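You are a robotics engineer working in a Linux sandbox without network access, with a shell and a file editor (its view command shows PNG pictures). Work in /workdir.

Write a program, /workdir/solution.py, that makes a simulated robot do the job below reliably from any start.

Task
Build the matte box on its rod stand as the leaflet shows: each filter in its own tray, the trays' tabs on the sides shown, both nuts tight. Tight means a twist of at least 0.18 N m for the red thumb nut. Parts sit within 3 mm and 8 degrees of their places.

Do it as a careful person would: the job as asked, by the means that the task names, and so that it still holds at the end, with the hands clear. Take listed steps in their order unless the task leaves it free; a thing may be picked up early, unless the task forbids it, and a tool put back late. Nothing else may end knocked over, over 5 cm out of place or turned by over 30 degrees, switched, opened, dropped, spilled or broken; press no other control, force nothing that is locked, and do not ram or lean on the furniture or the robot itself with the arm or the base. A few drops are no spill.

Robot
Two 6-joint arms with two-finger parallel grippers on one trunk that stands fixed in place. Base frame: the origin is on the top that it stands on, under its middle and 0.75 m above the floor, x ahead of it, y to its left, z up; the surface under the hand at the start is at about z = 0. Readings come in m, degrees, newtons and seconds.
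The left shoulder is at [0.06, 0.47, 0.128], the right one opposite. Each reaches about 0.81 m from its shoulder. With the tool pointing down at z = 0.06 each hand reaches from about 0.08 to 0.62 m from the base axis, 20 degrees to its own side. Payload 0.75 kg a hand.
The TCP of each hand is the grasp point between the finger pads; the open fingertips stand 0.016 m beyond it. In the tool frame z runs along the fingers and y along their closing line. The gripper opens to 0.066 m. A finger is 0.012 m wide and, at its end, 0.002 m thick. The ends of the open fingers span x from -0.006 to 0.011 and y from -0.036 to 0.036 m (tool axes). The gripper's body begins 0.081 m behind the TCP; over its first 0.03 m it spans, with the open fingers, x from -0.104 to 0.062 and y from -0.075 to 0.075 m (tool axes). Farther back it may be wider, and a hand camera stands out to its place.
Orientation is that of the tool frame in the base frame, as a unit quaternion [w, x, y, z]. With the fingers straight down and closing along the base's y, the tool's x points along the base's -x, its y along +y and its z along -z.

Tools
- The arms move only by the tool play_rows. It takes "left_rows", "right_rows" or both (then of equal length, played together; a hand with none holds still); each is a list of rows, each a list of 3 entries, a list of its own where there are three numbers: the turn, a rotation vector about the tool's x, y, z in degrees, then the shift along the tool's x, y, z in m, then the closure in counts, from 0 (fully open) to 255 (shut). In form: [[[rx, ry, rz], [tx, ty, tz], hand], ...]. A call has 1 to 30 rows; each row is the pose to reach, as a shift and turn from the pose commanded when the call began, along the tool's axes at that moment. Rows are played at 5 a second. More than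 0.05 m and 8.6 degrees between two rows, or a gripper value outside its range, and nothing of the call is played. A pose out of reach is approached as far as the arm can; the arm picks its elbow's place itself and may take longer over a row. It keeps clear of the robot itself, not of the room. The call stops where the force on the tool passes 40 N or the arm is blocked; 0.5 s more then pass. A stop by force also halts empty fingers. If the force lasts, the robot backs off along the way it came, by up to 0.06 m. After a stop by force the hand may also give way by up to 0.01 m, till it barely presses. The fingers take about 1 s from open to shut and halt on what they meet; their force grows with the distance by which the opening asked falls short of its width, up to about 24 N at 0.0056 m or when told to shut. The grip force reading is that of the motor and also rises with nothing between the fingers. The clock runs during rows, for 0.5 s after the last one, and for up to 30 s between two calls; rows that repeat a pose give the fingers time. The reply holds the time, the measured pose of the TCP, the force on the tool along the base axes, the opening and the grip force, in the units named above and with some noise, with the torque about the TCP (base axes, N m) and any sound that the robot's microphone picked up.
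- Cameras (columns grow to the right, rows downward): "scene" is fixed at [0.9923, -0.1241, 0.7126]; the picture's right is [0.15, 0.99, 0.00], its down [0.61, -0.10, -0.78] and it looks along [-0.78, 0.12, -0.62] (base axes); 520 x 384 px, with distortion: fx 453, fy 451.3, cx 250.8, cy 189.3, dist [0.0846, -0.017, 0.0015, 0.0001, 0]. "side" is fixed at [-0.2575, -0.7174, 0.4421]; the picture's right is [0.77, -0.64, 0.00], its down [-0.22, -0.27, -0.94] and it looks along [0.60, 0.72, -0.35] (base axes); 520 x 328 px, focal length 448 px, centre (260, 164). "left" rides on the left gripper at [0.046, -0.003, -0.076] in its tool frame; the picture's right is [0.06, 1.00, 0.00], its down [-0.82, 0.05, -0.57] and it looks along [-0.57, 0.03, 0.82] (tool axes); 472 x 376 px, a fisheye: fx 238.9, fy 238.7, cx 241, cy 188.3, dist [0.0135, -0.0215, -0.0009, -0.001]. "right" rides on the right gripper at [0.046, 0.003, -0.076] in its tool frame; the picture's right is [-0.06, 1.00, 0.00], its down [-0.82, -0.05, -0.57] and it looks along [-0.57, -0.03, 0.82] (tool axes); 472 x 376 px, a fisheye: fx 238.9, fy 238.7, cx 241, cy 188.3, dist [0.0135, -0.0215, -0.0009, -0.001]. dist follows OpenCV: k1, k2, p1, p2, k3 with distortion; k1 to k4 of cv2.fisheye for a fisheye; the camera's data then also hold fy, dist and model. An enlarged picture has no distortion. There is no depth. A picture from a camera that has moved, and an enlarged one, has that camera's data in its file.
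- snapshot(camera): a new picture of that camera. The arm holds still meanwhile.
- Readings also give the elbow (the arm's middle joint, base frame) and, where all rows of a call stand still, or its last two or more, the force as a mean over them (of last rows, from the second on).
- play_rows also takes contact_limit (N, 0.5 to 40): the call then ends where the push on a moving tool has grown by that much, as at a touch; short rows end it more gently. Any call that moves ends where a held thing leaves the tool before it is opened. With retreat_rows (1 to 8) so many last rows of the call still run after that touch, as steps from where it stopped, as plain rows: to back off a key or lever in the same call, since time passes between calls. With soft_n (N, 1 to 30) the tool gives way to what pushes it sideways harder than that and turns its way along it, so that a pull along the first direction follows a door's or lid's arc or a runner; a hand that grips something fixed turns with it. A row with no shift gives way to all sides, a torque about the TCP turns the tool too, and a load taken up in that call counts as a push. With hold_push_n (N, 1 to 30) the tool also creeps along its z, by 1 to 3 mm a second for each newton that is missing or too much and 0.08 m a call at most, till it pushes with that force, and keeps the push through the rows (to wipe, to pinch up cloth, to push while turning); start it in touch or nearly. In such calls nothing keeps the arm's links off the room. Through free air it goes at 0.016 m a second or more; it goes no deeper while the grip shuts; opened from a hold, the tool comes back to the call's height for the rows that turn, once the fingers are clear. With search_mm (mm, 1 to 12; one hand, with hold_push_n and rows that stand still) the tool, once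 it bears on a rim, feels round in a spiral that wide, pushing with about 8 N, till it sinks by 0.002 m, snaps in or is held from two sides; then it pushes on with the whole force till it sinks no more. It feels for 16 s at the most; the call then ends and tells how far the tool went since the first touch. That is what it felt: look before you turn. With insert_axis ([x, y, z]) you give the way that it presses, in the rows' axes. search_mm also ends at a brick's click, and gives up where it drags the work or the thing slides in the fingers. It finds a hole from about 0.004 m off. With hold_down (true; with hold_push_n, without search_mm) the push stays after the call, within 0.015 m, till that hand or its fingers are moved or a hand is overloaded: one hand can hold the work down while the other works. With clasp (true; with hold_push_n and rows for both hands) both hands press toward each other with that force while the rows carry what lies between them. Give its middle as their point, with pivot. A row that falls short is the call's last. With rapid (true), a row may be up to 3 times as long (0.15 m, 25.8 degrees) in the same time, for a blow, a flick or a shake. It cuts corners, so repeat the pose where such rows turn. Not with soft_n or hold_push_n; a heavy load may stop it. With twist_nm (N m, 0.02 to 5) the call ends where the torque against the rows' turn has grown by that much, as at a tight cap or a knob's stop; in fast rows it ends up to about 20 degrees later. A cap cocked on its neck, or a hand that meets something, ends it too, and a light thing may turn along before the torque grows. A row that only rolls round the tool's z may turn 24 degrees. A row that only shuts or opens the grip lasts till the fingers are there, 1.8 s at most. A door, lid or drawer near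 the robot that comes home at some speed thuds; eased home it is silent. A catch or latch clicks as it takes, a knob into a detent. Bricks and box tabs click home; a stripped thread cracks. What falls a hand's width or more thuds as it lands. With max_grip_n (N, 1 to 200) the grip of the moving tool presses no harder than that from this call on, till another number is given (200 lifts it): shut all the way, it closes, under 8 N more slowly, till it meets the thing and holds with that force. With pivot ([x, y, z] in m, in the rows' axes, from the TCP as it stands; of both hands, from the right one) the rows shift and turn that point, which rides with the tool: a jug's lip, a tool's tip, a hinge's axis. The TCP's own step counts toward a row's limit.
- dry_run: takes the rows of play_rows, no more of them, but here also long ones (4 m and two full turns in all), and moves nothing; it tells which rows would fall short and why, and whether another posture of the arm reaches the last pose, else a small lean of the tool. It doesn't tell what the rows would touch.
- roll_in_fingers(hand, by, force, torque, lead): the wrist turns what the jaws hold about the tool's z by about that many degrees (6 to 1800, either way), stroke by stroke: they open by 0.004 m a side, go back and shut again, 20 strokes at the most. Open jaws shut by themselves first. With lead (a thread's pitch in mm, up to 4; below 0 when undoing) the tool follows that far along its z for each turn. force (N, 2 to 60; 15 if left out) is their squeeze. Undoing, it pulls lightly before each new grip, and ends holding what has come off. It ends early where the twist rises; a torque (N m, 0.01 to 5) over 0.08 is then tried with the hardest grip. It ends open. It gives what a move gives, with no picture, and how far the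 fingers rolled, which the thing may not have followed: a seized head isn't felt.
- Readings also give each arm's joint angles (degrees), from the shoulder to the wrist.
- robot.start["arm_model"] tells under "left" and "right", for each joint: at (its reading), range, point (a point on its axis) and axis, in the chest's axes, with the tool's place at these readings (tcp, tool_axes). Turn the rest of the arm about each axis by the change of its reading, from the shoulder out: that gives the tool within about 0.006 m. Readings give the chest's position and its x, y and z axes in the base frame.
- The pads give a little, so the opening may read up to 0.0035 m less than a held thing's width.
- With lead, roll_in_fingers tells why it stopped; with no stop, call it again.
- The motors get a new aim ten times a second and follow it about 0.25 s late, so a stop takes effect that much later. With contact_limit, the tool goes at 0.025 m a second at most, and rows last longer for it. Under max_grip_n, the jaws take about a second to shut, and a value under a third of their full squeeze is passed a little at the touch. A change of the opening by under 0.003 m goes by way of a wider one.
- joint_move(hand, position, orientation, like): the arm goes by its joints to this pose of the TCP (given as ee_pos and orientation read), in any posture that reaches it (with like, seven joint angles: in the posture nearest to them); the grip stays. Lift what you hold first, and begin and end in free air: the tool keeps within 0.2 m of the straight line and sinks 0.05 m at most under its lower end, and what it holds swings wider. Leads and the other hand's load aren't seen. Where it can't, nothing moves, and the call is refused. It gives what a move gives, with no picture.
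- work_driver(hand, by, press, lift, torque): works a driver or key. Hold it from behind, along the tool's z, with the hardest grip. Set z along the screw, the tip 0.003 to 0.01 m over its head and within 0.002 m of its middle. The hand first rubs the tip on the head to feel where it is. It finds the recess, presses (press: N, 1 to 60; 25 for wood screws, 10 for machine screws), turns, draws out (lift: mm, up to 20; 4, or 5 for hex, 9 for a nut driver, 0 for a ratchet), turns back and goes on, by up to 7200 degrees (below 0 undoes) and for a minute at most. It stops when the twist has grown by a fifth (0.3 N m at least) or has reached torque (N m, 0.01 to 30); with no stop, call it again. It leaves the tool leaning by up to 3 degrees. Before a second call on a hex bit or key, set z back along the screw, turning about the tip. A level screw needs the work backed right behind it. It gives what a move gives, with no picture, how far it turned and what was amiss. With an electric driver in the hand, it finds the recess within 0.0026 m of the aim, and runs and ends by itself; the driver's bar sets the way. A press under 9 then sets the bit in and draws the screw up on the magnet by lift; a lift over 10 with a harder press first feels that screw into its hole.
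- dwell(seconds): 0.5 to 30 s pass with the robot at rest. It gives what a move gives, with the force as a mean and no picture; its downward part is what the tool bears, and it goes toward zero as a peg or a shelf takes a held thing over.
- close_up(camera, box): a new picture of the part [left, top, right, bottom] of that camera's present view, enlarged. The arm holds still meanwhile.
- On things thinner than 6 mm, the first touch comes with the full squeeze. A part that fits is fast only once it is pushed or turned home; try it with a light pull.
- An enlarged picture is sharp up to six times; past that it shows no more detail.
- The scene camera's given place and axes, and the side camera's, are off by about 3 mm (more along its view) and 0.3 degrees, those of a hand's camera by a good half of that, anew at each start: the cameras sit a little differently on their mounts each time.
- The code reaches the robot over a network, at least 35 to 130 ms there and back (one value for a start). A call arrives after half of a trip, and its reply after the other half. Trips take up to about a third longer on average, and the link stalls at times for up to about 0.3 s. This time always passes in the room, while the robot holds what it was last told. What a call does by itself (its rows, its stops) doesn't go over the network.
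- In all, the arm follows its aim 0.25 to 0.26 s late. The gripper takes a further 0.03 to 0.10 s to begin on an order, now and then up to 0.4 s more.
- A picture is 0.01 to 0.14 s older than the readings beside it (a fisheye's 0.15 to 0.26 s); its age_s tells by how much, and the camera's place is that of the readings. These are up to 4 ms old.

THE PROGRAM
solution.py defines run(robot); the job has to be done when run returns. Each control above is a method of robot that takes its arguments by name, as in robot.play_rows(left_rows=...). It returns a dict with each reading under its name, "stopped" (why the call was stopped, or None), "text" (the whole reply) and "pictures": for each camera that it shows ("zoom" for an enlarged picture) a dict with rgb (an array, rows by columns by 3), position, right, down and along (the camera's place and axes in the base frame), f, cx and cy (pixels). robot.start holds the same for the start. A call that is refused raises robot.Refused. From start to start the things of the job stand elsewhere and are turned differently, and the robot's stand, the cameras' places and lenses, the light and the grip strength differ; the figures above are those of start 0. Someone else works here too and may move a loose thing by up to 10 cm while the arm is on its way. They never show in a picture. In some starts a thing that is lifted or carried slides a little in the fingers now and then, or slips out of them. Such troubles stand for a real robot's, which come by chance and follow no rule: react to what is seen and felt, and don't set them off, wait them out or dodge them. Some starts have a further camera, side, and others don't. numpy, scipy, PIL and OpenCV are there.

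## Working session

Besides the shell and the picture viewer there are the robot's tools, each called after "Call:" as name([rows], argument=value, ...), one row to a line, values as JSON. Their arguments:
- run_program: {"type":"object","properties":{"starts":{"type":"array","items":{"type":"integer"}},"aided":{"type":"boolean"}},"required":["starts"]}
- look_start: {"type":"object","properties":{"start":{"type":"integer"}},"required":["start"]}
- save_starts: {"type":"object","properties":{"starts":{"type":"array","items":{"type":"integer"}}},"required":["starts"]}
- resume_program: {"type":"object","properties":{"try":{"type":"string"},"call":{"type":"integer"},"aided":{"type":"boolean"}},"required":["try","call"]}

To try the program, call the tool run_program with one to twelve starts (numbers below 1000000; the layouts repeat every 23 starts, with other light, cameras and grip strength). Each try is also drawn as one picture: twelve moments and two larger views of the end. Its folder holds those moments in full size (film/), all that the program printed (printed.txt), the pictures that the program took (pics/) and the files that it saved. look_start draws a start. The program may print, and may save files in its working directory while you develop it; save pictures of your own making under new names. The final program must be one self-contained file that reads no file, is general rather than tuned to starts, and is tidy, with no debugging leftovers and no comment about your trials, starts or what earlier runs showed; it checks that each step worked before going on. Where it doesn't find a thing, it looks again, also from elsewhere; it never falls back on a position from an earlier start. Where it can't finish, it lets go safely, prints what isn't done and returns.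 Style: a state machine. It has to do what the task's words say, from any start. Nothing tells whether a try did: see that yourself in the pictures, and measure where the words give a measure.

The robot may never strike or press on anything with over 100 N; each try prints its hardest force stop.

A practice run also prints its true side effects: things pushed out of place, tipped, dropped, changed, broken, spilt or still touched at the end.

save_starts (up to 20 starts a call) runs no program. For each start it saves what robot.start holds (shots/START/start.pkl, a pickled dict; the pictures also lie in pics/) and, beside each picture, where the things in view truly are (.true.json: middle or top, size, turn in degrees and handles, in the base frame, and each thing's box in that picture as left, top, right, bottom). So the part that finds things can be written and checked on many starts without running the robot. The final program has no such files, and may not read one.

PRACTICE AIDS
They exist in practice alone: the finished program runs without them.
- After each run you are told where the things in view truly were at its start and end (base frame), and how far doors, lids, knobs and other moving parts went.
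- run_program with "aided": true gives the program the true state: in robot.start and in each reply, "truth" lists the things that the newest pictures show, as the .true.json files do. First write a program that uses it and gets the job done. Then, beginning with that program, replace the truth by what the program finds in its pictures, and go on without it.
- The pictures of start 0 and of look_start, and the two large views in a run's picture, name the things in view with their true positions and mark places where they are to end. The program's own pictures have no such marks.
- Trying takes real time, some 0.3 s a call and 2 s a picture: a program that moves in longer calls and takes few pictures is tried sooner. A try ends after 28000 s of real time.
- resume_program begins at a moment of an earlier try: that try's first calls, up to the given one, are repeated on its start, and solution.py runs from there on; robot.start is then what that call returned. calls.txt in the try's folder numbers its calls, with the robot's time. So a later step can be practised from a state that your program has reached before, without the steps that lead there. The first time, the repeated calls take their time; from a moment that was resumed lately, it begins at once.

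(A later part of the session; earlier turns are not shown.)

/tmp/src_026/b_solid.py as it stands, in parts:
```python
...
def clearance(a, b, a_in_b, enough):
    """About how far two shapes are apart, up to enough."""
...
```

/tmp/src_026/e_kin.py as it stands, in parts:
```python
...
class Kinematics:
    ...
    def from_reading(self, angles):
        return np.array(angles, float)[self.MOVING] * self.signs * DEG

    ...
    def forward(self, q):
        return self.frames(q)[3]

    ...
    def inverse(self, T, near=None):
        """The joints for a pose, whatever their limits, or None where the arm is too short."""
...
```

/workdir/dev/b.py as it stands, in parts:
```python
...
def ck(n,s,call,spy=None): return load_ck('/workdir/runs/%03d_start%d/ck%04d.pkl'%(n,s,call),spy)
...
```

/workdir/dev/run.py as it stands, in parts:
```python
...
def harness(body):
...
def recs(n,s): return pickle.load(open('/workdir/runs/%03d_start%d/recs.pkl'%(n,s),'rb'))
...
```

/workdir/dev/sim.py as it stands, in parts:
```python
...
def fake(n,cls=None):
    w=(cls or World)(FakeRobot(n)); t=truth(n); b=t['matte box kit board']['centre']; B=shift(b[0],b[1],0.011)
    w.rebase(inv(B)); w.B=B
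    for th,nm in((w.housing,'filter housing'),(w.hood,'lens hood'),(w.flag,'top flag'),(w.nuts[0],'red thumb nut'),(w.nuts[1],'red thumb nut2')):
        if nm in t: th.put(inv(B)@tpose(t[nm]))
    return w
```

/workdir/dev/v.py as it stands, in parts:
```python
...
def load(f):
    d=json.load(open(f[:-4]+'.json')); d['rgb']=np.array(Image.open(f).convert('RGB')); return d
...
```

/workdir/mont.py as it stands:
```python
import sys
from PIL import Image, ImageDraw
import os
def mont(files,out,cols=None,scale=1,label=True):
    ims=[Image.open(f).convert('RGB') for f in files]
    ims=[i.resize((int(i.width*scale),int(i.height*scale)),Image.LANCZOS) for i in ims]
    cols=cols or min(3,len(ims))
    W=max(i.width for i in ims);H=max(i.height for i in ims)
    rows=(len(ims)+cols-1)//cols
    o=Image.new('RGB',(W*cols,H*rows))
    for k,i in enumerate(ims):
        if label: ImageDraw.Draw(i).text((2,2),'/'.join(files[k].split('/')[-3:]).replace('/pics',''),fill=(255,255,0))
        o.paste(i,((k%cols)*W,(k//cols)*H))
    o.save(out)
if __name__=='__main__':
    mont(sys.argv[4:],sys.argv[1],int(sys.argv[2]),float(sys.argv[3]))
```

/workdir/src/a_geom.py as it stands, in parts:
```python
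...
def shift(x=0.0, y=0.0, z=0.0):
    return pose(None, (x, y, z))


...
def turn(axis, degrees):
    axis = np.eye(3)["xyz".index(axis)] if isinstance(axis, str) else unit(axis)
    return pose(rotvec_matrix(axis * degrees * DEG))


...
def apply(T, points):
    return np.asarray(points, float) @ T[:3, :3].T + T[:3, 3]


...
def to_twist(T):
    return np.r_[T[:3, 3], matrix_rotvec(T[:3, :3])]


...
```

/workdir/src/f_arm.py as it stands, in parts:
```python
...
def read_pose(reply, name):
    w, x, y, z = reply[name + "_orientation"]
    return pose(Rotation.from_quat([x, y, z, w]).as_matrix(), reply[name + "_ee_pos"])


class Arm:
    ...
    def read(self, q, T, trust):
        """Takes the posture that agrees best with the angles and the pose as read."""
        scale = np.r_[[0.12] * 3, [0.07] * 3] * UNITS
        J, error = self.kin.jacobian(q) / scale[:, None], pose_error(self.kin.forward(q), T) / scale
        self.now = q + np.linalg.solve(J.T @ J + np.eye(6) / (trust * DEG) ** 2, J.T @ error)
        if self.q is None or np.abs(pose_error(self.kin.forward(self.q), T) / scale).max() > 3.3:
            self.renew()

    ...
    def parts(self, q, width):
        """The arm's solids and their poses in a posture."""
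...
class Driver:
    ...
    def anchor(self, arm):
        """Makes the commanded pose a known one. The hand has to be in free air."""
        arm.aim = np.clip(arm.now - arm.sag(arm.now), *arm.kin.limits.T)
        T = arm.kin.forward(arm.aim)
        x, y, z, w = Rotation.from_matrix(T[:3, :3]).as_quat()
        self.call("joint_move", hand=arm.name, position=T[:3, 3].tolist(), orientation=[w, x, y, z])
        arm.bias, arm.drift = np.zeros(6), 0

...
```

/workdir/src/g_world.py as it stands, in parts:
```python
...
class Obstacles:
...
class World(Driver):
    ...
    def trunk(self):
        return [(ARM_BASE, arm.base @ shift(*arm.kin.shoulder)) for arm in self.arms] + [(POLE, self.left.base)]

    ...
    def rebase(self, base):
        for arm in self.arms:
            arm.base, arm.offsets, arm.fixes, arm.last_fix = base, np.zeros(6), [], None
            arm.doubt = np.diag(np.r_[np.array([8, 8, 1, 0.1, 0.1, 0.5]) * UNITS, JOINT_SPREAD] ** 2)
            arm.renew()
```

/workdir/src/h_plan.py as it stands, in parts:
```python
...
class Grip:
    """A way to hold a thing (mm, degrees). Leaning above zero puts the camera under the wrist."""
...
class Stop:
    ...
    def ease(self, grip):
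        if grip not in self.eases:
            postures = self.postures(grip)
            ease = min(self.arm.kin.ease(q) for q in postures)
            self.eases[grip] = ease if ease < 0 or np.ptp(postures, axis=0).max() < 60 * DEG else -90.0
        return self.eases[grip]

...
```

```bash
cd /workdir && cat > dev/t1.py <<'E'
exec(open('/workdir/dev/b.py').read())
from scipy.spatial.transform import Rotation as R_
for s,arm,lo,hi in((0,'left',208,250),(14,'right',190,220),(8,None,0,0)):
    r=recs(27,s)
    if arm is None: continue
    print('start',s)
    for n,(name,kw,rep) in enumerate(r['calls'],1):
        if lo<=n<=hi and name=='play_rows':
            T=read_pose(rep,arm); M=np.array(rep[arm+'_wrist_torque']); F=np.array(rep[arm+'_ft_force'])
            rows=kw[arm+'_rows']
            print(n,len(rows),rows[-1][2],'rot %.0f'%np.linalg.norm(rows[-1][0]),'Mtool',np.round(T[:3,:3].T@M,2),'Ftool',np.round(T[:3,:3].T@F,1),'w',rep[arm+'_width'],rep[arm+'_grip_force'],rep['stopped'])
print(r['calls'][200][2]['text'][:1500])
E
python3 dev/t1.py
```

```text
start 0
210 3 255 rot 0 Mtool [ 0.08 -0.14  0.04] Ftool [ 8.5  1.6 -3.2] w 0.0251 24.2 None
211 22 255 rot 82 Mtool [ 0.01 -0.01 -0.21] Ftool [-0.9 -5.1 -2.1] w 0.0245 24.2 None
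213 3 120 rot 0 Mtool [ 0.08  0.1  -0.03] Ftool [-0.7  2.4 -1.1] w 0.0346 0.1 None
214 14 120 rot 82 Mtool [-0.02 -0.05  0.02] Ftool [-4.  -0.1  2.3] w 0.0346 0.1 None
215 3 255 rot 0 Mtool [-0.05  0.14  0.11] Ftool [-5.7 -1.1  0.7] w 0.0247 24.1 None
216 22 255 rot 82 Mtool [-0.11  0.11 -0.06] Ftool [  1.1 -13.3   0.5] w 0.0245 23.9 None
218 3 120 rot 0 Mtool [ 0.08  0.08 -0.04] Ftool [-0.   2.5 -0.1] w 0.0346 0.0 None
219 14 120 rot 82 Mtool [ 0.02 -0.07  0.02] Ftool [2.1 0.9 0.2] w 0.0346 0.0 None
220 3 255 rot 0 Mtool [-0.1  -0.   -0.06] Ftool [ 0.5 -0.3  0.1] w 0.0245 23.7 None
221 22 255 rot 82 Mtool [-0.2   0.07 -0.09] Ftool [  1.  -14.7  -0.2] w 0.0245 24.0 None
223 3 120 rot 0 Mtool [0.05 0.06 0.  ] Ftool [-1.2  2.2 -0.8] w 0.0346 0.0 None
224 14 120 rot 82 Mtool [ 0.05 -0.1   0.04] Ftool [4.9 0.7 0.4] w 0.0346 0.0 None
225 3 255 rot 0 Mtool [ 0.05 -0.04 -0.1 ] Ftool [ 1.8  0.4 -0.3] w 0.0245 24.6 None
226 22 255 rot 82 Mtool [-0.15  0.07 -0.06] Ftool [  1.3 -14.5   0.7] w 0.0245 23.9 None
228 3 120 rot 0 Mtool [ 0.08  0.06 -0.02] Ftool [-1.   1.7 -0.3] w 0.0346 0.0 None
229 14 120 rot 82 Mtool [ 0.04 -0.09  0.04] Ftool [3.  0.7 1.7] w 0.0346 0.0 None
230 3 255 rot 0 Mtool [0.04 0.12 0.02] Ftool [-3.1 -1.   1.4] w 0.0245 23.8 None
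231 22 255 rot 82 Mtool [-0.18 -0.05 -0.1 ] Ftool [  1.  -14.   -0.4] w 0.0247 24.1 None
233 3 120 rot 0 Mtool [ 0.07  0.06 -0.04] Ftool [-0.5  2.3  0.2] w 0.0348 0.0 None
234 14 120 rot 82 Mtool [ 0.01 -0.08  0.08] Ftool [0.  0.8 0.9] w 0.0348 0.2 None
235 3 255 rot 0 Mtool [ 0.1   0.05 -0.07] Ftool [-2.5 -0.7 -0. ] w 0.0245 23.9 None
236 22 255 rot 82 Mtool [-0.2   0.02 -0.11] Ftool [  0.3 -12.4   1. ] w 0.0247 24.0 None
238 3 120 rot 0 Mtool [ 0.04  0.05 -0.03] Ftool [-1.1  2.  -1.3] w 0.0348 0.0 None
239 14 120 rot 82 Mtool [ 0.03 -0.1   0.05] Ftool [ 2.8  1.2 -0.4] w 0.0348 0.0 None
240 3 255 rot 0 Mtool [ 0.   -0.09 -0.04] Ftool [ 0.9  0.3 -1. ] w 0.0243 23.8 None
241 22 255 rot 82 Mtool [-0.16  0.03 -0.15] Ftool [  1.8 -15.   -0.1] w 0.0249 24.0 None
243 3 120 rot 0 Mtool [ 0.07  0.06 -0.06] Ftool [-0.6  2.   0.2] w 0.0348 0.1 None
244 14 120 rot 82 Mtool [-0.01 -0.05  0.03] Ftool [ 1.7 -0.5  0.5] w 0.0348 0.0 None
245 3 255 rot 0 Mtool [0.03 0.14 0.15] Ftool [-1.8  0.1  1. ] w 0.0243 23.5 None
246 22 255 rot 82 Mtool [-0.17  0.04 -0.11] Ftool [  1.9 -15.9  -1.2] w 0.0249 23.6 None
248 3 120 rot 0 Mtool [ 0.11  0.07 -0.03] Ftool [-0.6  2.2 -0.9] w 0.0348 0.0 None
249 14 120 rot 82 Mtool [ 0.01 -0.08  0.04] Ftool [1.8 0.  0.3] w 0.0348 0.0 None
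250 8 120 rot 0 Mtool [-0.04  0.09 -0.06] Ftool [-0.5 -0.3  1.6] w 0.0348 0.1 None
start 14
192 3 255 rot 0 Mtool [-0.14  0.09  0.1 ] Ftool [-3.5 -7.9 -1.1] w 0.025 23.4 None
193 19 255 rot 66 Mtool [-0.22  0.04  0.28] Ftool [-6.5 -6.5 -7.1] w 0.0244 22.4 stopped in row 7 (right hand): the torque grew by the amount asked; the commanded pose is now the measured one
195 3 120 rot 0 Mtool [ 0.04 -0.13 -0.02] Ftool [0.6 0.7 0.2] w 0.0355 0.0 None
196 7 120 rot 1 Mtool [-0.07  0.07  0.08] Ftool [-0.4 -1.1 -1.4] w 0.0355 0.0 None
198 5 120 rot 12 Mtool [-0.08  0.02  0.05] Ftool [ -7.5 -11.2  -2.8] w 0.0355 0.1 None
199 7 120 rot 1 Mtool [ 0.01  0.07 -0.09] Ftool [-3.7 -5.4 -0.2] w 0.0355 0.1 None
200 5 120 rot 10 Mtool [0.02 0.05 0.1 ] Ftool [-1.8 -3.5  1.1] w 0.0355 0.0 None
202 3 255 rot 0 Mtool [ 0.    0.06 -0.05] Ftool [ 0.2 -2.3 -0.4] w 0.0248 23.1 None
203 4 255 rot 8 Mtool [ 0.06 -0.03 -0.25] Ftool [5.3 7.5 2.5] w 0.025 22.5 None
205 4 255 rot 8 Mtool [ 0.16 -0.12 -0.19] Ftool [5.6 7.2 2.7] w 0.0248 23.6 None
207 4 255 rot 8 Mtool [-0.04  0.03 -0.33] Ftool [3.6 1.6 1.2] w 0.0244 23.4 None
209 4 255 rot 8 Mtool [ 0.29 -0.23 -0.33] Ftool [7.8 4.8 2.3] w 0.0246 22.9 None
211 4 255 rot 8 Mtool [ 0.19 -0.34 -0.3 ] Ftool [5.2 2.4 2.7] w 0.0244 23.2 None
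213 4 255 rot 8 Mtool [ 0.16 -0.35 -0.35] Ftool [4.7 0.6 1.3] w 0.0237 22.9 None
215 4 255 rot 8 Mtool [ 0.05 -0.32 -0.18] Ftool [-1.6  0.1  6.7] w 0.0233 23.2 None
217 4 255 rot 8 Mtool [ 0.15 -0.58 -0.26] Ftool [-0.   0.5  7.4] w 0.0216 23.2 None
219 3 120 rot 0 Mtool [-0.05 -0.11 -0.06] Ftool [6.4 0.7 2.4] w 0.0347 0.0 None
time: 529.8
left_ee_pos: [0.256, 0.5055, 0.3402]
left_orientation: [0.131, -0.086, 0.988, 0.011]
left_ft_force: [-0.2, 0.8, 0.4]
left_wrist_torque: [0.02, 0.02, 0.03]
left_width: 0.0661
left_grip_force: 0.0
left_joint angles: [-10.5, -35.4, 0.0, 100.5, 0.2, 99.8, -0.4]
left_elbow: [-0.0629, 0.4469, 0.4071]
right_ee_pos: [0.3706, -0.0672, 0.0775]
right_orientation: [0.075, 0.879, -0.444, 0.155]
right_ft_force: [6.6, 10.0, -0.6]
right_wrist_torque: [0.0, 0.04, -0.1]
right_width: 0.0348
right_grip_force: 0.0
right_joint angles: [59.5, 39.3, 0.0, 61.8, -18.4, 86.9, -64.6]
right_elbow: [0.1801, -0.2669, 0.323]
right joints allow a turn about the tool's z of: [240.0, -110.0]
chest position: [-0.0, -0.0002, 0.128]
chest axes: [[1.0, 0.0, 0.0], [0.0, 1.0, 0.0], [0.0, 0.0, 1.0]]
```

```bash
cd /workdir && cd runs/027_start22 && python3 ../../mont.py ../../view/a.png 3 1 film/09_192s.png film/10_214s.png ov029.png ov031.png ov033.png
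```

```text
(no output)
```

View /workdir/view/a.png

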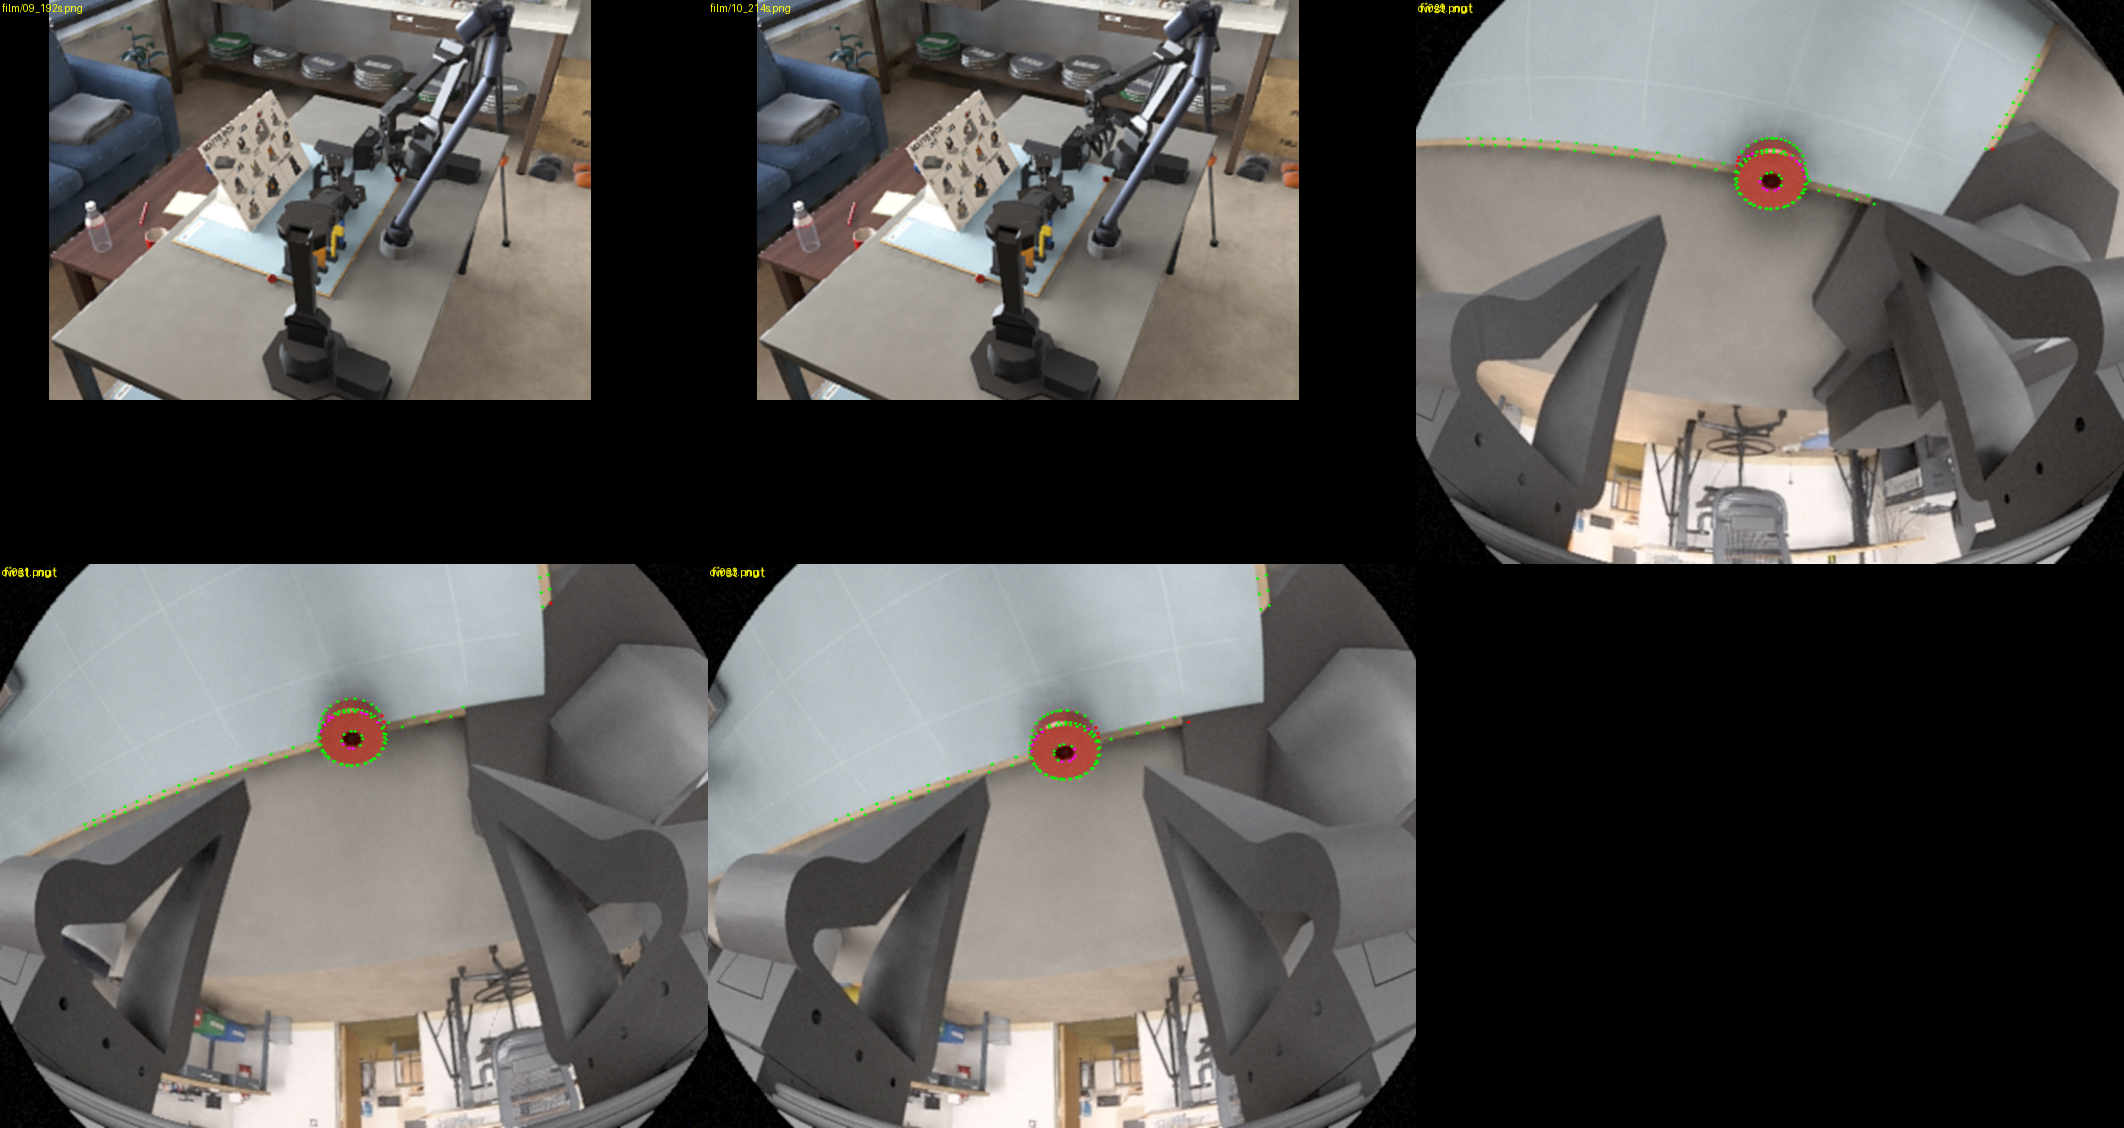

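```bash
cd /workdir && cat > dev/t1.py <<'E'
exec(open('/workdir/dev/b.py').read())
r=recs(27,22)
for n,(name,kw,rep) in enumerate(r['calls'],1):
    if 89<=n<=112 and name in('play_rows','joint_move'):
        print(n,name,rep['right_ee_pos'],rep['right_ft_force'],rep['right_joint angles'],' | '.join(l for l in rep['text'].split('\n') if not l.startswith(('left_','right_','chest','time','truth','right joints','left joints')))[:330])
import re,collections,glob
c=collections.Counter()
for d in sorted(glob.glob('runs/02[67]_*/recs.pkl')):
    for name,kw,rep in pickle.load(open(d,'rb'))['calls']:
        for l in rep['text'].split('\n'):
            if not l.startswith(('left_','right_','chest','time','truth','right joints','left joints')): c[(d[5:16],re.sub(r'[-\d.]+','#',l)[:150])]+=1
for k,v in sorted(c.items()):
    if v<40: print(v,k)
E
python3 dev/t1.py | cut -c1-420 | head -80
```

```text
89 play_rows [0.1143, -0.3275, 0.0726] [0.1, 1.4, -0.2] [55.6, -21.2, 0.0, 144.9, 10.9, 70.9, -147.5] 
90 play_rows [0.1154, -0.3281, 0.0719] [-0.8, -2.7, 0.5] [55.6, -20.7, 0.0, 144.6, 10.5, 71.1, -146.2] 
91 play_rows [0.1118, -0.3285, 0.0548] [1.9, 0.7, 3.1] [56.2, -18.7, 0.0, 147.1, 11.3, 66.5, -146.4] 
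92 play_rows [0.1087, -0.3297, 0.0447] [1.2, 1.4, 3.8] [56.7, -17.5, 0.0, 148.6, 11.7, 63.7, -146.6] right hand out of reach, approached as far as the arm can: row 3 (row 3: the arm would meet the robot's body; short by 0.003 m and 0.0 degrees)
93 play_rows [0.1178, -0.3261, 0.092] [-2.3, -1.2, 0.1] [55.0, -22.4, 0.0, 141.6, 10.4, 76.2, -146.4] 
94 play_rows [0.1178, -0.3261, 0.0919] [0.3, 1.5, 0.0] [55.0, -22.3, 0.0, 141.6, 10.4, 76.2, -146.4] 
95 play_rows [0.1157, -0.3309, 0.0804] [2.4, 2.5, 1.2] [49.4, -26.8, 0.0, 147.1, 14.9, 70.6, -124.7] 
98 play_rows [0.1162, -0.3312, 0.0802] [-1.0, 0.8, 1.6] [48.9, -26.8, 0.0, 147.2, 15.0, 70.6, -125.0] 
99 play_rows [0.1147, -0.3321, 0.0789] [-0.8, 2.0, -2.0] [48.8, -26.6, 0.0, 147.5, 15.3, 70.6, -124.0] 
100 play_rows [0.1104, -0.3321, 0.0636] [1.2, 0.5, 2.3] [49.7, -25.0, 0.0, 149.9, 16.0, 66.5, -124.0] right hand out of reach, approached as far as the arm can: row 3 (row 3: the arm would meet the robot's body; short by 0.002 m and 0.0 degrees)
101 play_rows [0.1104, -0.3321, 0.0632] [0.4, 0.3, 3.5] [49.7, -25.0, 0.0, 149.9, 16.0, 66.4, -124.0] right hand out of reach, approached as far as the arm can: row 1 (row 1: the arm would meet the robot's body; short by 0.007 m and 2.0 degrees)
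102 play_rows [0.1262, -0.3344, 0.1281] [-0.2, 1.2, 0.9] [45.1, -29.3, 0.0, 139.2, 14.2, 83.6, -124.6] 
103 joint_move [0.1262, -0.3344, 0.128] [-0.8, 0.9, 0.3] [45.1, -29.3, 0.0, 139.2, 14.2, 83.6, -124.6] 
104 play_rows [0.1169, -0.3302, 0.0731] [3.4, 1.4, -0.9] [48.6, -26.2, 0.0, 148.4, 15.5, 68.2, -124.8] 
107 play_rows [0.1166, -0.3296, 0.0738] [1.6, 0.4, -0.4] [48.6, -26.7, 0.0, 148.5, 15.8, 68.1, -123.4] 
108 play_rows [0.1135, -0.3292, 0.0585] [2.2, 0.3, 3.4] [49.5, -24.3, 0.0, 150.4, 16.4, 64.2, -123.4] right hand out of reach, approached as far as the arm can: row 2 (row 2: the arm would meet the robot's body; short by 0.004 m and 0.0 degrees)
109 play_rows [0.1132, -0.3296, 0.0581] [1.2, 0.8, 1.9] [49.5, -24.3, 0.0, 150.5, 16.4, 64.1, -123.5] right hand out of reach, approached as far as the arm can: row 1 (row 1: the arm would meet the robot's body; short by 0.003 m and 0.0 degrees)
110 play_rows [0.1286, -0.3328, 0.1177] [-0.2, 0.2, -1.0] [44.9, -29.3, 0.0, 141.0, 14.3, 80.0, -123.9] 
111 play_rows [0.1285, -0.3326, 0.1177] [-2.2, -1.6, 0.0] [44.9, -29.3, 0.0, 141.0, 14.3, 80.0, -123.9] 
112 play_rows [0.124, -0.3276, 0.0959] [1.7, 1.6, -2.2] [52.2, -22.2, 0.0, 140.8, 10.9, 77.4, -146.3] 
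19 ('026_start0/', '# times; it has an f, cx and cy of its own')
1 ('026_start12', 'stopped in row # (right hand): the held thing left the tool; the commanded pose is now the measured one')
36 ('027_start0/', '# times; it has an f, cx and cy of its own')
39 ('027_start14', '# times; it has an f, cx and cy of its own')
4 ('027_start14', 'stopped in row # (right hand): the torque grew by the amount asked; the commanded pose is now the measured one')
12 ('027_start22', '# times; it has an f, cx and cy of its own')
5 ('027_start22', "right hand out of reach, approached as far as the arm can: row # (row #: the arm would meet the robot's body; short by # m and # degrees)")
27 ('027_start22', 'taken')
36 ('027_start8/', '# times; it has an f, cx and cy of its own')
4 ('027_start8/', 'stopped in row # (right hand): the torque grew by the amount asked; the commanded pose is now the measured one')
```

```bash
cd /workdir && cat > dev/t1.py <<'E'
exec(open('/workdir/dev/b.py').read())
r=recs(27,22); w=ck(27,22,93); arm=w.right
for n in (90,91,92,99,100,104,107,108):
    rep=r['calls'][n-1][2]; q=arm.kin.from_reading(rep['right_joint angles']); q=q-arm.sag(q)-arm.offsets
    P=arm.parts(q,0.046)
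    print(n,'base',[round(Obstacles([w.trunk[1]]).clearance([p],0.1)*1e3) for p in P[:4]],'upper',[round(Obstacles([P[4]]).clearance([p],0.1)*1e3) for p in P[:3]], 'ease',round(arm.kin.ease(q),1))
    T=arm.kin.forward(q+arm.offsets); print('    shoulder in tool',np.round(apply(inv(T),arm.kin.shoulder)*1e3),'foot',np.round(apply(inv(T),arm.kin.shoulder*(1,1,0))*1e3))
print(arm.kin.limits/DEG)
E
python3 dev/t1.py; cat src/b_solid.py | sed -n 95,159p; cat dev/sim.py | head -60
```

```text
90 base [50, 17, 29, 97] upper [58, 48, 36] ease 28.0
    shoulder in tool [-108.  122.  -21.] foot [-71. 120. 101.]
91 base [40, 11, 30, 89] upper [40, 41, 34] ease 27.8
    shoulder in tool [-109.  123.  -40.] foot [-71. 122.  83.]
92 base [30, 7, 29, 81] upper [30, 30, 33] ease 27.6
    shoulder in tool [-109.  123.  -50.] foot [-72. 122.  72.]
99 base [64, 14, 12, 90] upper [64, 38, 31] ease 30.6
    shoulder in tool [-34. 151. -33.] foot [  4. 146.  89.]
100 base [48, 9, 11, 80] upper [48, 34, 28] ease 28.2
    shoulder in tool [-34. 151. -49.] foot [  5. 146.  73.]
104 base [59, 15, 12, 88] upper [59, 37, 30] ease 29.7
    shoulder in tool [-38. 152. -41.] foot [ -1. 150.  82.]
107 base [60, 16, 13, 87] upper [60, 38, 28] ease 29.6
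    shoulder in tool [-33. 154. -42.] foot [  4. 152.  81.]
108 base [44, 10, 14, 80] upper [44, 36, 25] ease 27.7
    shoulder in tool [-33. 154. -56.] foot [  4. 151.  66.]
[[-175.  175.]
 [-104.   70.]
 [   2.  178.]
 [-175.  175.]
 [-105.  126.]
 [-175.  175.]]
        hidden = np.zeros(len(points), bool)
        ray = eye - points
        along = np.clip(((self.middle - points) * ray).sum(1) / (ray * ray).sum(1), 0, 1)
        near = np.linalg.norm(points + along[:, None] * ray - self.middle, axis=1) < self.radius
        if not near.any():
            return hidden
        points, ray = points[near], ray[near]
        height = points.astype(np.float32) @ self.normals.T - self.offsets
        slope = ray.astype(np.float32) @ self.normals.T
        slope[np.abs(slope) < 1e-9] = 1e-9
        t = -height / slope
        enter = np.maximum.reduceat(np.where(slope < 0, t, 0), self.first, axis=1)
        leave = np.minimum.reduceat(np.where(slope > 0, t, 1), self.first, axis=1)
        hit = leave > enter
        for k, piece in enumerate(self.pieces):
            if piece.bore is not None:
                y, z, radius = np.array(piece.bore) * MM
                ends = [points + s[:, k, None] * ray for s in (enter, leave)]
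                hit[:, k] &= np.maximum(*(np.hypot(e[:, 1] - y, e[:, 2] - z) for e in ends)) > radius + 0.3 * MM
        hidden[near] = hit.any(1)
        return hidden

    @cached_property
    def edges(self):
        """Arrays over the edges: ends a and b, face normals n1 and n2, the free side, the bevel and the kind."""
        rows = [row for k, piece in enumerate(self.pieces) if piece.drawn for row in self._edges_of(k, piece)]
        for k, (a, b) in enumerate(self.lines):
            a, b = np.array(a) * MM, np.array(b) * MM
            ways = np.vstack([np.eye(3), -np.eye(3)])
            free = ways[np.argmax(self.distance((a + b) / 2 + 0.3 * MM * ways))]
            rows.append((a, b, free, free, free, 0.0, FLAT, (-1, k, 0, 0.0, 1.0)))
        names = ("a", "b", "n1", "n2", "free", "bevel", "kind", "source")
        return {name: np.array(column) for name, column in zip(names, zip(*rows))}

    def _edges_of(self, index, piece):
        for i, j, f1, f2, smooth in piece.edges:
            a, b, n1, n2 = piece.points[i], piece.points[j], piece.normals[f1], piece.normals[f2]
            count = int(np.clip(np.linalg.norm(b - a) / MM, 1, 120))
            probes = a + ((np.arange(count) + 0.5) / count)[:, None] * (b - a)
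            duals = np.linalg.pinv(np.array([n1, n2])).T
            sides = np.array([duals[0] - duals[1], duals[1] - duals[0], duals[0] + duals[1]])
            filled = np.array([self.distance(probes + 0.05 * MM * side) < 0 for side in sides])
            code = np.where(~filled.any(0), 3, np.where(filled.sum(0) == 2, np.argmin(filled, 0), -1))
            cuts = np.r_[0, np.flatnonzero(np.diff(code)) + 1, count]
            for start, end in zip(cuts[:-1], cuts[1:]):
                if code[start] < 0 or (smooth and code[start] != 3):
                    continue
                convex = code[start] == 3
                s0, s1 = start / count, end / count
                yield (a + s0 * (b - a), a + s1 * (b - a), n1, n2, unit(sides[min(code[start], 2)]),
                       piece.bevel if convex and not smooth else 0.0,
                       ROUND if smooth else CONVEX if convex else FLAT, (index, i, j, s0, s1))


def clearance(a, b, a_in_b, enough):
    """About how far two shapes are apart, up to enough."""
    for one, other, T in ((a, b, a_in_b), (b, a, inv(a_in_b))):
        points = apply(T, one.samples)
        near = ((points > other.low - enough) & (points < other.high + enough)).all(1)
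        if near.any():
            enough = min(enough, float(other.distance(points[near]).min()))
    return enough



exec(open('/workdir/dev/run.py').read())
class FakeRobot:
    def __init__(s,n): s.start=pickle.load(open(f'/workdir/shots/{n}/start.pkl','rb'))
def fake(n,cls=None):
    w=(cls or World)(FakeRobot(n)); t=truth(n); b=t['matte box kit board']['centre']; B=shift(b[0],b[1],0.011)
    w.rebase(inv(B)); w.B=B
    for th,nm in((w.housing,'filter housing'),(w.hood,'lens hood'),(w.flag,'top flag'),(w.nuts[0],'red thumb nut'),(w.nuts[1],'red thumb nut2')):
        if nm in t: th.put(inv(B)@tpose(t[nm]))
    return w
```

```bash
cd /workdir
cat > solution.py <<'E'
exec(open('/workdir/dev/run.py').read())
def body(w):
    arm=w.right; rng=np.random.default_rng(0); out=[]
    w.anchor(arm); A=arm.kin.forward(arm.aim); w.rebase(np.eye(4))
    while len(out)<420:
        c=arm.kin.shoulder*(1,1,0) if len(out)%4 else np.zeros(3)
        a=rng.uniform(-10,100)*DEG if len(out)%4 else rng.uniform(-80,30)*DEG
        p=c+rng.uniform(0.10,0.22)*np.array([np.cos(a),np.sin(a),0])+(0,0,0.03)
        T=shift(*p)@turn('z',rng.uniform(0,360))@Grip((0,0,0),(1,0,0),rng.uniform(-50,50),26,46).T
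        q=arm.kin.inverse(T); q0=arm.kin.inverse(shift(0,0,0.1)@T)
        if min(arm.kin.ease(q),arm.kin.ease(q0))<5: continue
        P=arm.parts(q,0.066)
        if Obstacles(w.trunk).clearance(P[:4],0.1)<0 or min(Obstacles(w.trunk).clearance(P[:4],0.1),Obstacles(P[4:]).clearance(P[:3],0.1)-0.02)>0.05: continue
        path=[arm.aim+(q0-arm.aim)*k/4 for k in (1,2,3,4)]+[q]
        rows=[]
        for u in path:
            v=to_twist(inv(A)@arm.kin.forward(u)); rows.append([(v[3:]/DEG).tolist(),v[:3].tolist(),0])
        try: t=w.robot.dry_run(right_rows=rows)['text']
        except w.robot.Refused as e: t='REFUSED '+str(e)
        out.append((q,t))
    pickle.dump(out,open('dry.pkl','wb'))
run=harness(body)
E
cat src/gg_find.py
```

```text
# ---------------------------------------------------------------- finding the loose things

BENCH = (-0.33, 0.15, -0.43, 0.43)
POSTURES = {HOUSING: [np.eye(4)], HOOD: [np.eye(4)], FLAG: [turn("y", a) for a in (0, 24, 35)],
            TRAY: [turn("y", a) for a in (0, 90, -90)], FILTER: [turn("y", a) for a in (0, 90)],
            NUT: [np.eye(4), turn("y", 180)] + [turn("z", a) @ turn("y", b) for b in (90, 55, 25) for a in range(0, 360, 45)]}


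def lying(shape, R, x, y):
    """The pose of a shape that is turned so and touches the ground with its middle over this place."""
    T = shift(x, y) @ R @ shift(*-shape.middle)
    points = apply(T, shape.samples)
    return shift(0, 0, (ground(points) - points[:, 2]).max()) @ T


def settled(shape, T):
    """The pose put exactly on the ground, and level if it is nearly so."""
    level = lean(T) < (6 if shape is NUT else 2.5)
    return lying(shape, turn("z", heading(T)) if level else pose(T[:3, :3]), *apply(T, shape.middle)[:2])


def on_level(picture, uv, height):
    """Where the rays through these pixels meet a level plane."""
    rays, eye = picture.rays(uv), picture.T[:3, 3]
    return eye + rays * ((eye[2] - height) / np.maximum(-rays[:, 2:], 0.05))


def mask_known(picture):
    """Leaves free those pixels that show neither a known thing nor the far room."""
    width, height = picture.size
    uv = np.stack(np.meshgrid(np.arange(1.5, width, 4), np.arange(1.5, height, 4)), -1)
    points = on_level(picture, uv, MM)
    free = picture.inside(uv.reshape(-1, 2), 1) & (np.linalg.norm(points - picture.T[:3, 3], axis=1) < 0.75)
    free[free] = ~picture.hidden(points[free])
    picture.free = np.kron(free.reshape(uv.shape[:2]), np.ones((4, 4), bool))[:height, :width]


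def strange_edges(picture):
    """Points just over the board at which the picture shows an edge that nothing known explains."""
    edges = cv2.Canny(picture.image.astype(np.uint8), 45, 90) > 0
    v, u = np.nonzero(edges & (cv2.erode(picture.free.astype(np.uint8), np.ones((7, 7), np.uint8), borderValue=0) > 0))
    uv = np.c_[np.r_[0, u], np.r_[0, v]]
    rim = np.abs((np.abs(on_level(picture, uv, -4 * MM)[:, :2]) - BOARD.high[:2]).max(1)) < 0.012
    return on_level(picture, uv, 0.035)[~rim]


def red_pixels(picture):
    r, g, b = picture.image.transpose(2, 0, 1)
    return (r - g > 0.27 * r + 8) & (g - b < 0.4 * (r - g))


def silhouette(picture, shape, T):
    mask = np.zeros(picture.rgb.shape[:2], np.uint8)
    for piece in shape.pieces:
        cv2.fillConvexPoly(mask, cv2.convexHull(np.round(picture.pixels(apply(T, piece.points))).astype(np.int32)), 1)
    return mask > 0


class Finder(World):
    def cells(self, x0, x1, y0, y1, step=0.03):
        """Places just over the ground at which a loose thing could lie."""
        cells = np.array(list(product(np.arange(x0, x1, step), np.arange(y0, y1, step), [0.015])))
        solids = [(t.shape, t.T) for t in self.things if t is not self.board] + self.trunk
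        return cells[np.min([shape.distance(apply(inv(T), cells)) for shape, T in solids], 0) > 5 * MM]

    def outlooks(self, arm, cells, reach):
        """Postures high over the table, each with the cells that the camera sees from there."""
        obstacles, shoulder = self.obstacles(arm, alone=True), apply(arm.base, arm.kin.shoulder)
        things = [Body(t.shape, [Link(t.T)]) for t in self.things if t is not self.board and t.holder is None]
        for azimuth, out, leaning in product(range(-100, 101, 20), (0.14, 0.24, 0.34, 0.44, 0.52), (0, 25)):
            T = shift(*shoulder[:2], 0.235) @ turn("z", azimuth) @ shift(out) @ turn("y", -leaning) @ pose(DOWN)
            q = arm.posture_for(T, exact=False)
            if arm.kin.ease(q) > 4 and obstacles.clearance(self.moving(arm, q, OPEN, load=False)) >= 0.025:
                fingers = [Body(shape, [Link(P)]) for shape, P in arm.parts(q, OPEN)[:2]]
                view = Picture(arm.lens, [Link(T), arm.mount], things + fingers)
                seen = view.inside(view.pixels(cells), 25) & (np.linalg.norm(cells - view.T[:3, 3], axis=1) < reach)
                seen[seen] = ~view.hidden(cells[seen])
                yield arm, q, seen

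    def scan(self, cells, pictures, reach, most):
        """Adds pictures from new places above until most of these cells have been seen."""
        need = np.ones(len(cells), bool)
        options = [option for arm in self.arms if not self.held(arm) for option in self.outlooks(arm, cells, reach)]
        for _ in range(most):
            options = [(arm, q, seen) for arm, q, seen in options if (need & seen).mean() > 0.02
                       and all(gap(arm.model(q) @ arm.mount.T, p.T)[0] > 0.07 for p in pictures)]
            if not options or need.mean() < 0.1:
                break
            gains = [(need & seen).sum() * (1 - 0.08 * np.abs(q - arm.now).max()) for arm, q, seen in options]
            arm, q, seen = options.pop(int(np.argmax(gains)))
            self.grip(arm, OPEN)
            if self.visit(arm, q):
                picture = self.orient(arm)
                picture.chain = [Link(arm.tool.T, (1.5, 0.3) if picture.sure else arm.spread), arm.mount]
                pictures.append(picture)
                note("scan", picture)
                need[seen] &= picture.hidden(cells[seen])

    def busy_tiles(self, pictures, region):
        """The middles of the tiles of a region that show strange edges, those with the most first."""
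        x0, x1, y0, y1 = region
        tiles = np.array(list(product(np.arange(x0 + 0.045, x1, 0.09), np.arange(y0 + 0.045, y1, 0.09))))
        lengths = np.zeros(len(tiles))
        for picture in pictures:
            mask_known(picture)
            points = strange_edges(picture)
            pitch = np.linalg.norm(points - picture.T[:3, 3], axis=1) / picture.focal[0]
            nearness = np.exp(-(np.linalg.norm(tiles[:, None] - points[:, :2], axis=2) / 0.08) ** 4)
            lengths = np.maximum(lengths, nearness @ pitch)
        return [tiles[k] for k in np.argsort(-lengths) if lengths[k] > 0.09]

    def recognise(self, shape, pictures, places, postures):
        """The pose at which a shape fits the pictures best, and how well."""
        link, found = Link(np.eye(4)), []
        others = {p: [Body(b.shape, b.chain, False) for b in p.bodies] for p in pictures}

        def views(point):
            def shown(p):
                u, v = np.clip(p.pixels(around(point, 0.04)) + 0.5, 0, p.size - 1).astype(int).T
                return p.free[v, u].mean() / np.linalg.norm(p.T[:3, 3] - point)
            return [p for p in sorted(pictures, key=shown)[-3:] if shown(p) > 0.5]

        for x, y in places:
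            near = views(np.array([x, y, shape.middle[2]]))
            for p in near:
                p.bodies = [Body(shape, [link])]
            poses = [lying(shape, turn("z", a) @ R, x, y) for R in postures for a in range(0, 360, 12)]
            found += search(near, link, poses, 0.1, 0.005, 6)[:12]
        best = (0.0, None)
        for T in distinct(sorted(found, key=lambda item: -item[0]), 0.02, 20, 5):
            middle = apply(T, shape.middle)
            near = views(middle)
            for p in near:
                p.bodies = others[p] + [Body(shape, [link])]
            link.T = T = lying(shape, pose(T[:3, :3]), *middle[:2])
            link.trust(((15, 15, 8), 8))
            over_edge = np.ptp(ground(apply(T, shape.points), -0.01)) > 0
            tips = [turn(axis, a) for axis in "xy" for a in (-8, 8)] * bool(over_edge)
            starts = [T] + [lying(shape, tip @ pose(T[:3, :3]), *middle[:2]) for tip in tips]
            fit = best_fit(near, link, starts, (7, 4, 2.5, 1.5), 6, enough=0.74)
            note("candidate", link.T, fit.merit(link), fit.support(link))
            best = max(best, (fit.merit(link) * min(1.0, fit.support(link)[1] / 50), link.T), key=lambda item: item[0])
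        for p in pictures:
            p.bodies = others[p]
        return best

    def red_places(self, pictures):
        """Where something red of a nut's size lies; the surest first."""
        sightings = []
        for picture in pictures:
            _, _, stats, centres = cv2.connectedComponentsWithStats((picture.free & red_pixels(picture)).astype(np.uint8))
            for area, centre in zip(stats[1:, cv2.CC_STAT_AREA], centres[1:]):
                point = on_level(picture, centre, 8 * MM + ground(on_level(picture, centre, 8 * MM)))[0]
                distance = np.linalg.norm(point - picture.T[:3, 3])
                size = area * (distance / picture.focal[0]) ** 2 / (np.pi * 0.013 ** 2)
                if 0.2 < size < 2:
                    sightings.append((min(size, 1) / distance, point))
        places = []
        for _, point in sorted(sightings, key=lambda item: -item[0]):
            if all(np.linalg.norm(point - other) > 0.024 for other in places):
                places.append(point)
        return places

    def find(self, things, region):
        """Looks over a region, and again from other places, till these things are found; tells whether all are."""
        pictures, cells = [], self.cells(*region)
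        for attempt in range(3):
            self.scan(cells, pictures, 0.38 if attempt else 0.47, 3 if attempt else 7)
            for thing in things:
                tiles = self.busy_tiles(pictures, region)
                if thing.link is not None:
                    continue
                if thing.shape is NUT:
                    places = [p for p in self.red_places(pictures) if all(
                        np.linalg.norm(p - nut.middle) > 0.024 for nut in self.nuts if nut.link is not None)]
                    merit, T = (1.0, shift(*places[0][:2], ground(places[0]))) if places else (0.0, None)
                else:
                    merit, T = self.recognise(thing.shape, pictures, tiles[:10 + 4 * attempt], POSTURES[thing.shape])
                note("found", thing, merit, T)
                if merit > 0.6:
                    thing.put(settled(thing.shape, T))
                    for picture in pictures:
                        picture.bodies.append(Body(thing.shape, thing.chain, False))
            if all(thing.link is not None for thing in things):
                return True
            tiles, cells = self.busy_tiles(pictures, region)[:5], self.cells(*region)
            if tiles and not attempt and any(t.link is None and t.shape is not NUT for t in things):
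                cells = cells[np.linalg.norm(cells[:, None, :2] - tiles, axis=2).min(1) < 0.08]
        return False

    def look_at(self, thing, dips, distances):
        """Brings a free hand's camera to where it sees a thing; gives that arm, or None."""
        seen = apply(thing.T, thing.shape.middle + 0.4 * (around((0, 0, 0), 1) * (thing.shape.high - thing.shape.low)))
        for arm in sorted(self.arms, key=lambda arm: np.linalg.norm(apply(arm.base, arm.kin.shoulder) - thing.middle)):
            out = thing.middle - apply(arm.base, arm.kin.shoulder)
            wishes = [(np.arctan2(out[1], out[0]) / DEG + swing, dip, distance, 0)
                      for distance in distances for dip in dips for swing in (0, 30, -30, 60, -60, 90, -90)]
            if self.held(arm) is None and self.visit(arm, self.view_posture(arm, thing.middle, wishes, seen, but=thing)):
                self.grip(arm, OPEN)
                return arm
        return None

    def posture_of_nut(self, arm, nut):
        """Finds in a close-up how a nut lies; tells whether it is there."""
        self.orient(arm)
        picture = self.close_up(arm, around(nut.middle, 0.032))
        if picture is None:
            return False
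        count, labels, stats, centres = cv2.connectedComponentsWithStats(red_pixels(picture).astype(np.uint8))
        area = np.pi * (0.013 * picture.focal[0] / np.linalg.norm(nut.middle - picture.T[:3, 3])) ** 2
        blobs = [k for k in range(1, count) if stats[k, cv2.CC_STAT_AREA] > 0.25 * area]
        if not blobs:
            return False
        k = min(blobs, key=lambda k: np.linalg.norm(centres[k] - picture.pixels(nut.middle)))
        blob = cv2.fillConvexPoly(np.zeros(labels.shape, np.uint8), cv2.convexHull(cv2.findNonZero((labels == k).astype(np.uint8))), 1) > 0
        link, found = Link(np.eye(4)), []
        picture.chain = [Link(picture.T)]
        picture.bodies = [Body(b.shape, b.chain, False) for b in picture.bodies if nut.link not in b.chain] + [Body(NUT, [link])]
        for R in POSTURES[NUT]:
            link.T = nut.T
            for _ in range(2):
                link.T = lying(NUT, R, *on_level(picture, centres[k], apply(link.T, NUT.middle)[2])[0, :2])
            link.trust(((5, 5, 1.5), 10), pose(link.T[:3, :3].T, NUT.middle))
            fit = Fit([picture], (14, 8, 4, 2), 7)
            drawn = silhouette(picture, NUT, link.T)
            found.append((fit.merit(link, 2) + (drawn & blob).sum() / (drawn | blob).sum(), link.T))
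        merit, T = max(found, key=lambda item: item[0])
        nut.put(settled(NUT, T))
        note("nut", nut, picture, link, found)
        return merit > 1.2
```

Call:
run_program(starts=[22])

```text
start 22: the program ran to its end; ended at 50 s after 421 calls; force stops 0; side effects: none; picture: runs/028_start22/film.png
truly, at the start (base frame, m): filter housing middle [0.479, 0.234, 0.064], turned 166.0 degrees; blue filter tray middle [0.206, 0.08, 0.076], turned -90.0 degrees; yellow filter tray middle [0.184, 0.138, 0.076], turned 90.0 degrees; grey square filter middle [0.195, 0.242, 0.061], turned -90.0 degrees; orange square filter middle [0.195, 0.192, 0.061], turned -90.0 degrees; lens hood middle [0.24, -0.387, 0.072], turned 0.0 degrees; top flag middle [0.365, -0.342, 0.035], turned -90.0 degrees; red thumb nut middle [0.264, 0.28, 0.012], turned 23.0 degrees; red thumb nut middle [0.106, -0.321, 0.018], turned -68.0 degrees; rod stand middle [0.245, -0.075, 0.042], turned -90.0 degrees; matte box kit board middle [0.355, -0.07, 0.024], turned -90.0 degrees; matte box leaflet middle [0.516, -0.07, 0.144], turned -90.0 degrees
truly, at the end (base frame, m): filter housing middle [0.479, 0.234, 0.064], turned 166.0 degrees; blue filter tray middle [0.206, 0.08, 0.076], turned -90.0 degrees; yellow filter tray middle [0.184, 0.138, 0.076], turned 90.0 degrees; grey square filter middle [0.195, 0.242, 0.061], turned -90.0 degrees; orange square filter middle [0.195, 0.192, 0.061], turned -90.0 degrees; lens hood middle [0.24, -0.387, 0.072], turned 0.0 degrees; top flag middle [0.365, -0.342, 0.035], turned -90.0 degrees; red thumb nut middle [0.264, 0.28, 0.012], turned 23.0 degrees; red thumb nut middle [0.106, -0.321, 0.018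], turned -68.0 degrees; rod stand middle [0.245, -0.075, 0.042], turned -90.0 degrees; matte box kit board middle [0.355, -0.07, 0.024], turned -90.0 degrees; matte box leaflet middle [0.516, -0.07, 0.144], turned -90.0 degrees
```

```bash
cd /workdir; cat > dev/t1.py <<'E'
exec(open('/workdir/dev/b.py').read())
import re,collections
out=pickle.load(open('runs/028_start22/dry.pkl','rb'))
print(collections.Counter(re.sub(r'[-\d.]+','#',t)[:110] for q,t in out).most_common(8))
w=fake(22,Hands); w.rebase(np.eye(4)); arm=w.right
rows=[]
for q,t in out:
    P=arm.parts(q,0.066)
    bad="row 5" in t and "robot's body" in t.split('row 5')[-1]
    other=('short' in t or 'reach' in t) and not bad
    rows.append([bad,*[Obstacles([w.trunk[1]]).clearance(p,0.1)*1e3 for p in (P[:2],P[2:3])],*[Obstacles([w.trunk[2]]).clearance(p,0.1)*1e3 for p in (P[:2],P[2:3],P[3:4])],*[Obstacles([P[4]]).clearance(p,0.1)*1e3 for p in (P[:2],P[2:3])]])
rows=np.array(rows); print(len(rows),rows[:,0].sum()); np.save('/tmp/rows.npy',rows)
np.set_printoptions(linewidth=200,suppress=True)
print([t for q,t in out if 'body' in t][:2])
b=rows[rows[:,0]>0]
print('fingers-base hand-base fingers-pole hand-pole fore-pole fingers-upper hand-upper'); print(np.round(b[np.argsort(-b[:,1:].min(1))][:25,1:]))
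E
python3 dev/t1.py | cut -c1-900
```

```text
[('every row is in reach', 338), ('right hand would fall short: row #, # (row #: joint # at its end (# is at the shoulder); short by # m and # de', 44), ("right hand would fall short: row # (row #: the arm would meet the robot's body; short by # m and # degrees; no", 34), ('right hand would fall short: row #, #, # (row #: joint # at its end (# is at the shoulder); short by # m and #', 2), ("right hand would fall short: row # (row #: the arm would meet the robot's body; short by # m and # degrees; an", 2)]Traceback (most recent call last):
  File "/workdir/dev/t1.py", line 5, in <module>
    w=fake(22,Hands); w.rebase(np.eye(4)); arm=w.right
      ^^^^
NameError: name 'fake' is not defined. Did you mean: 'frame'?
```

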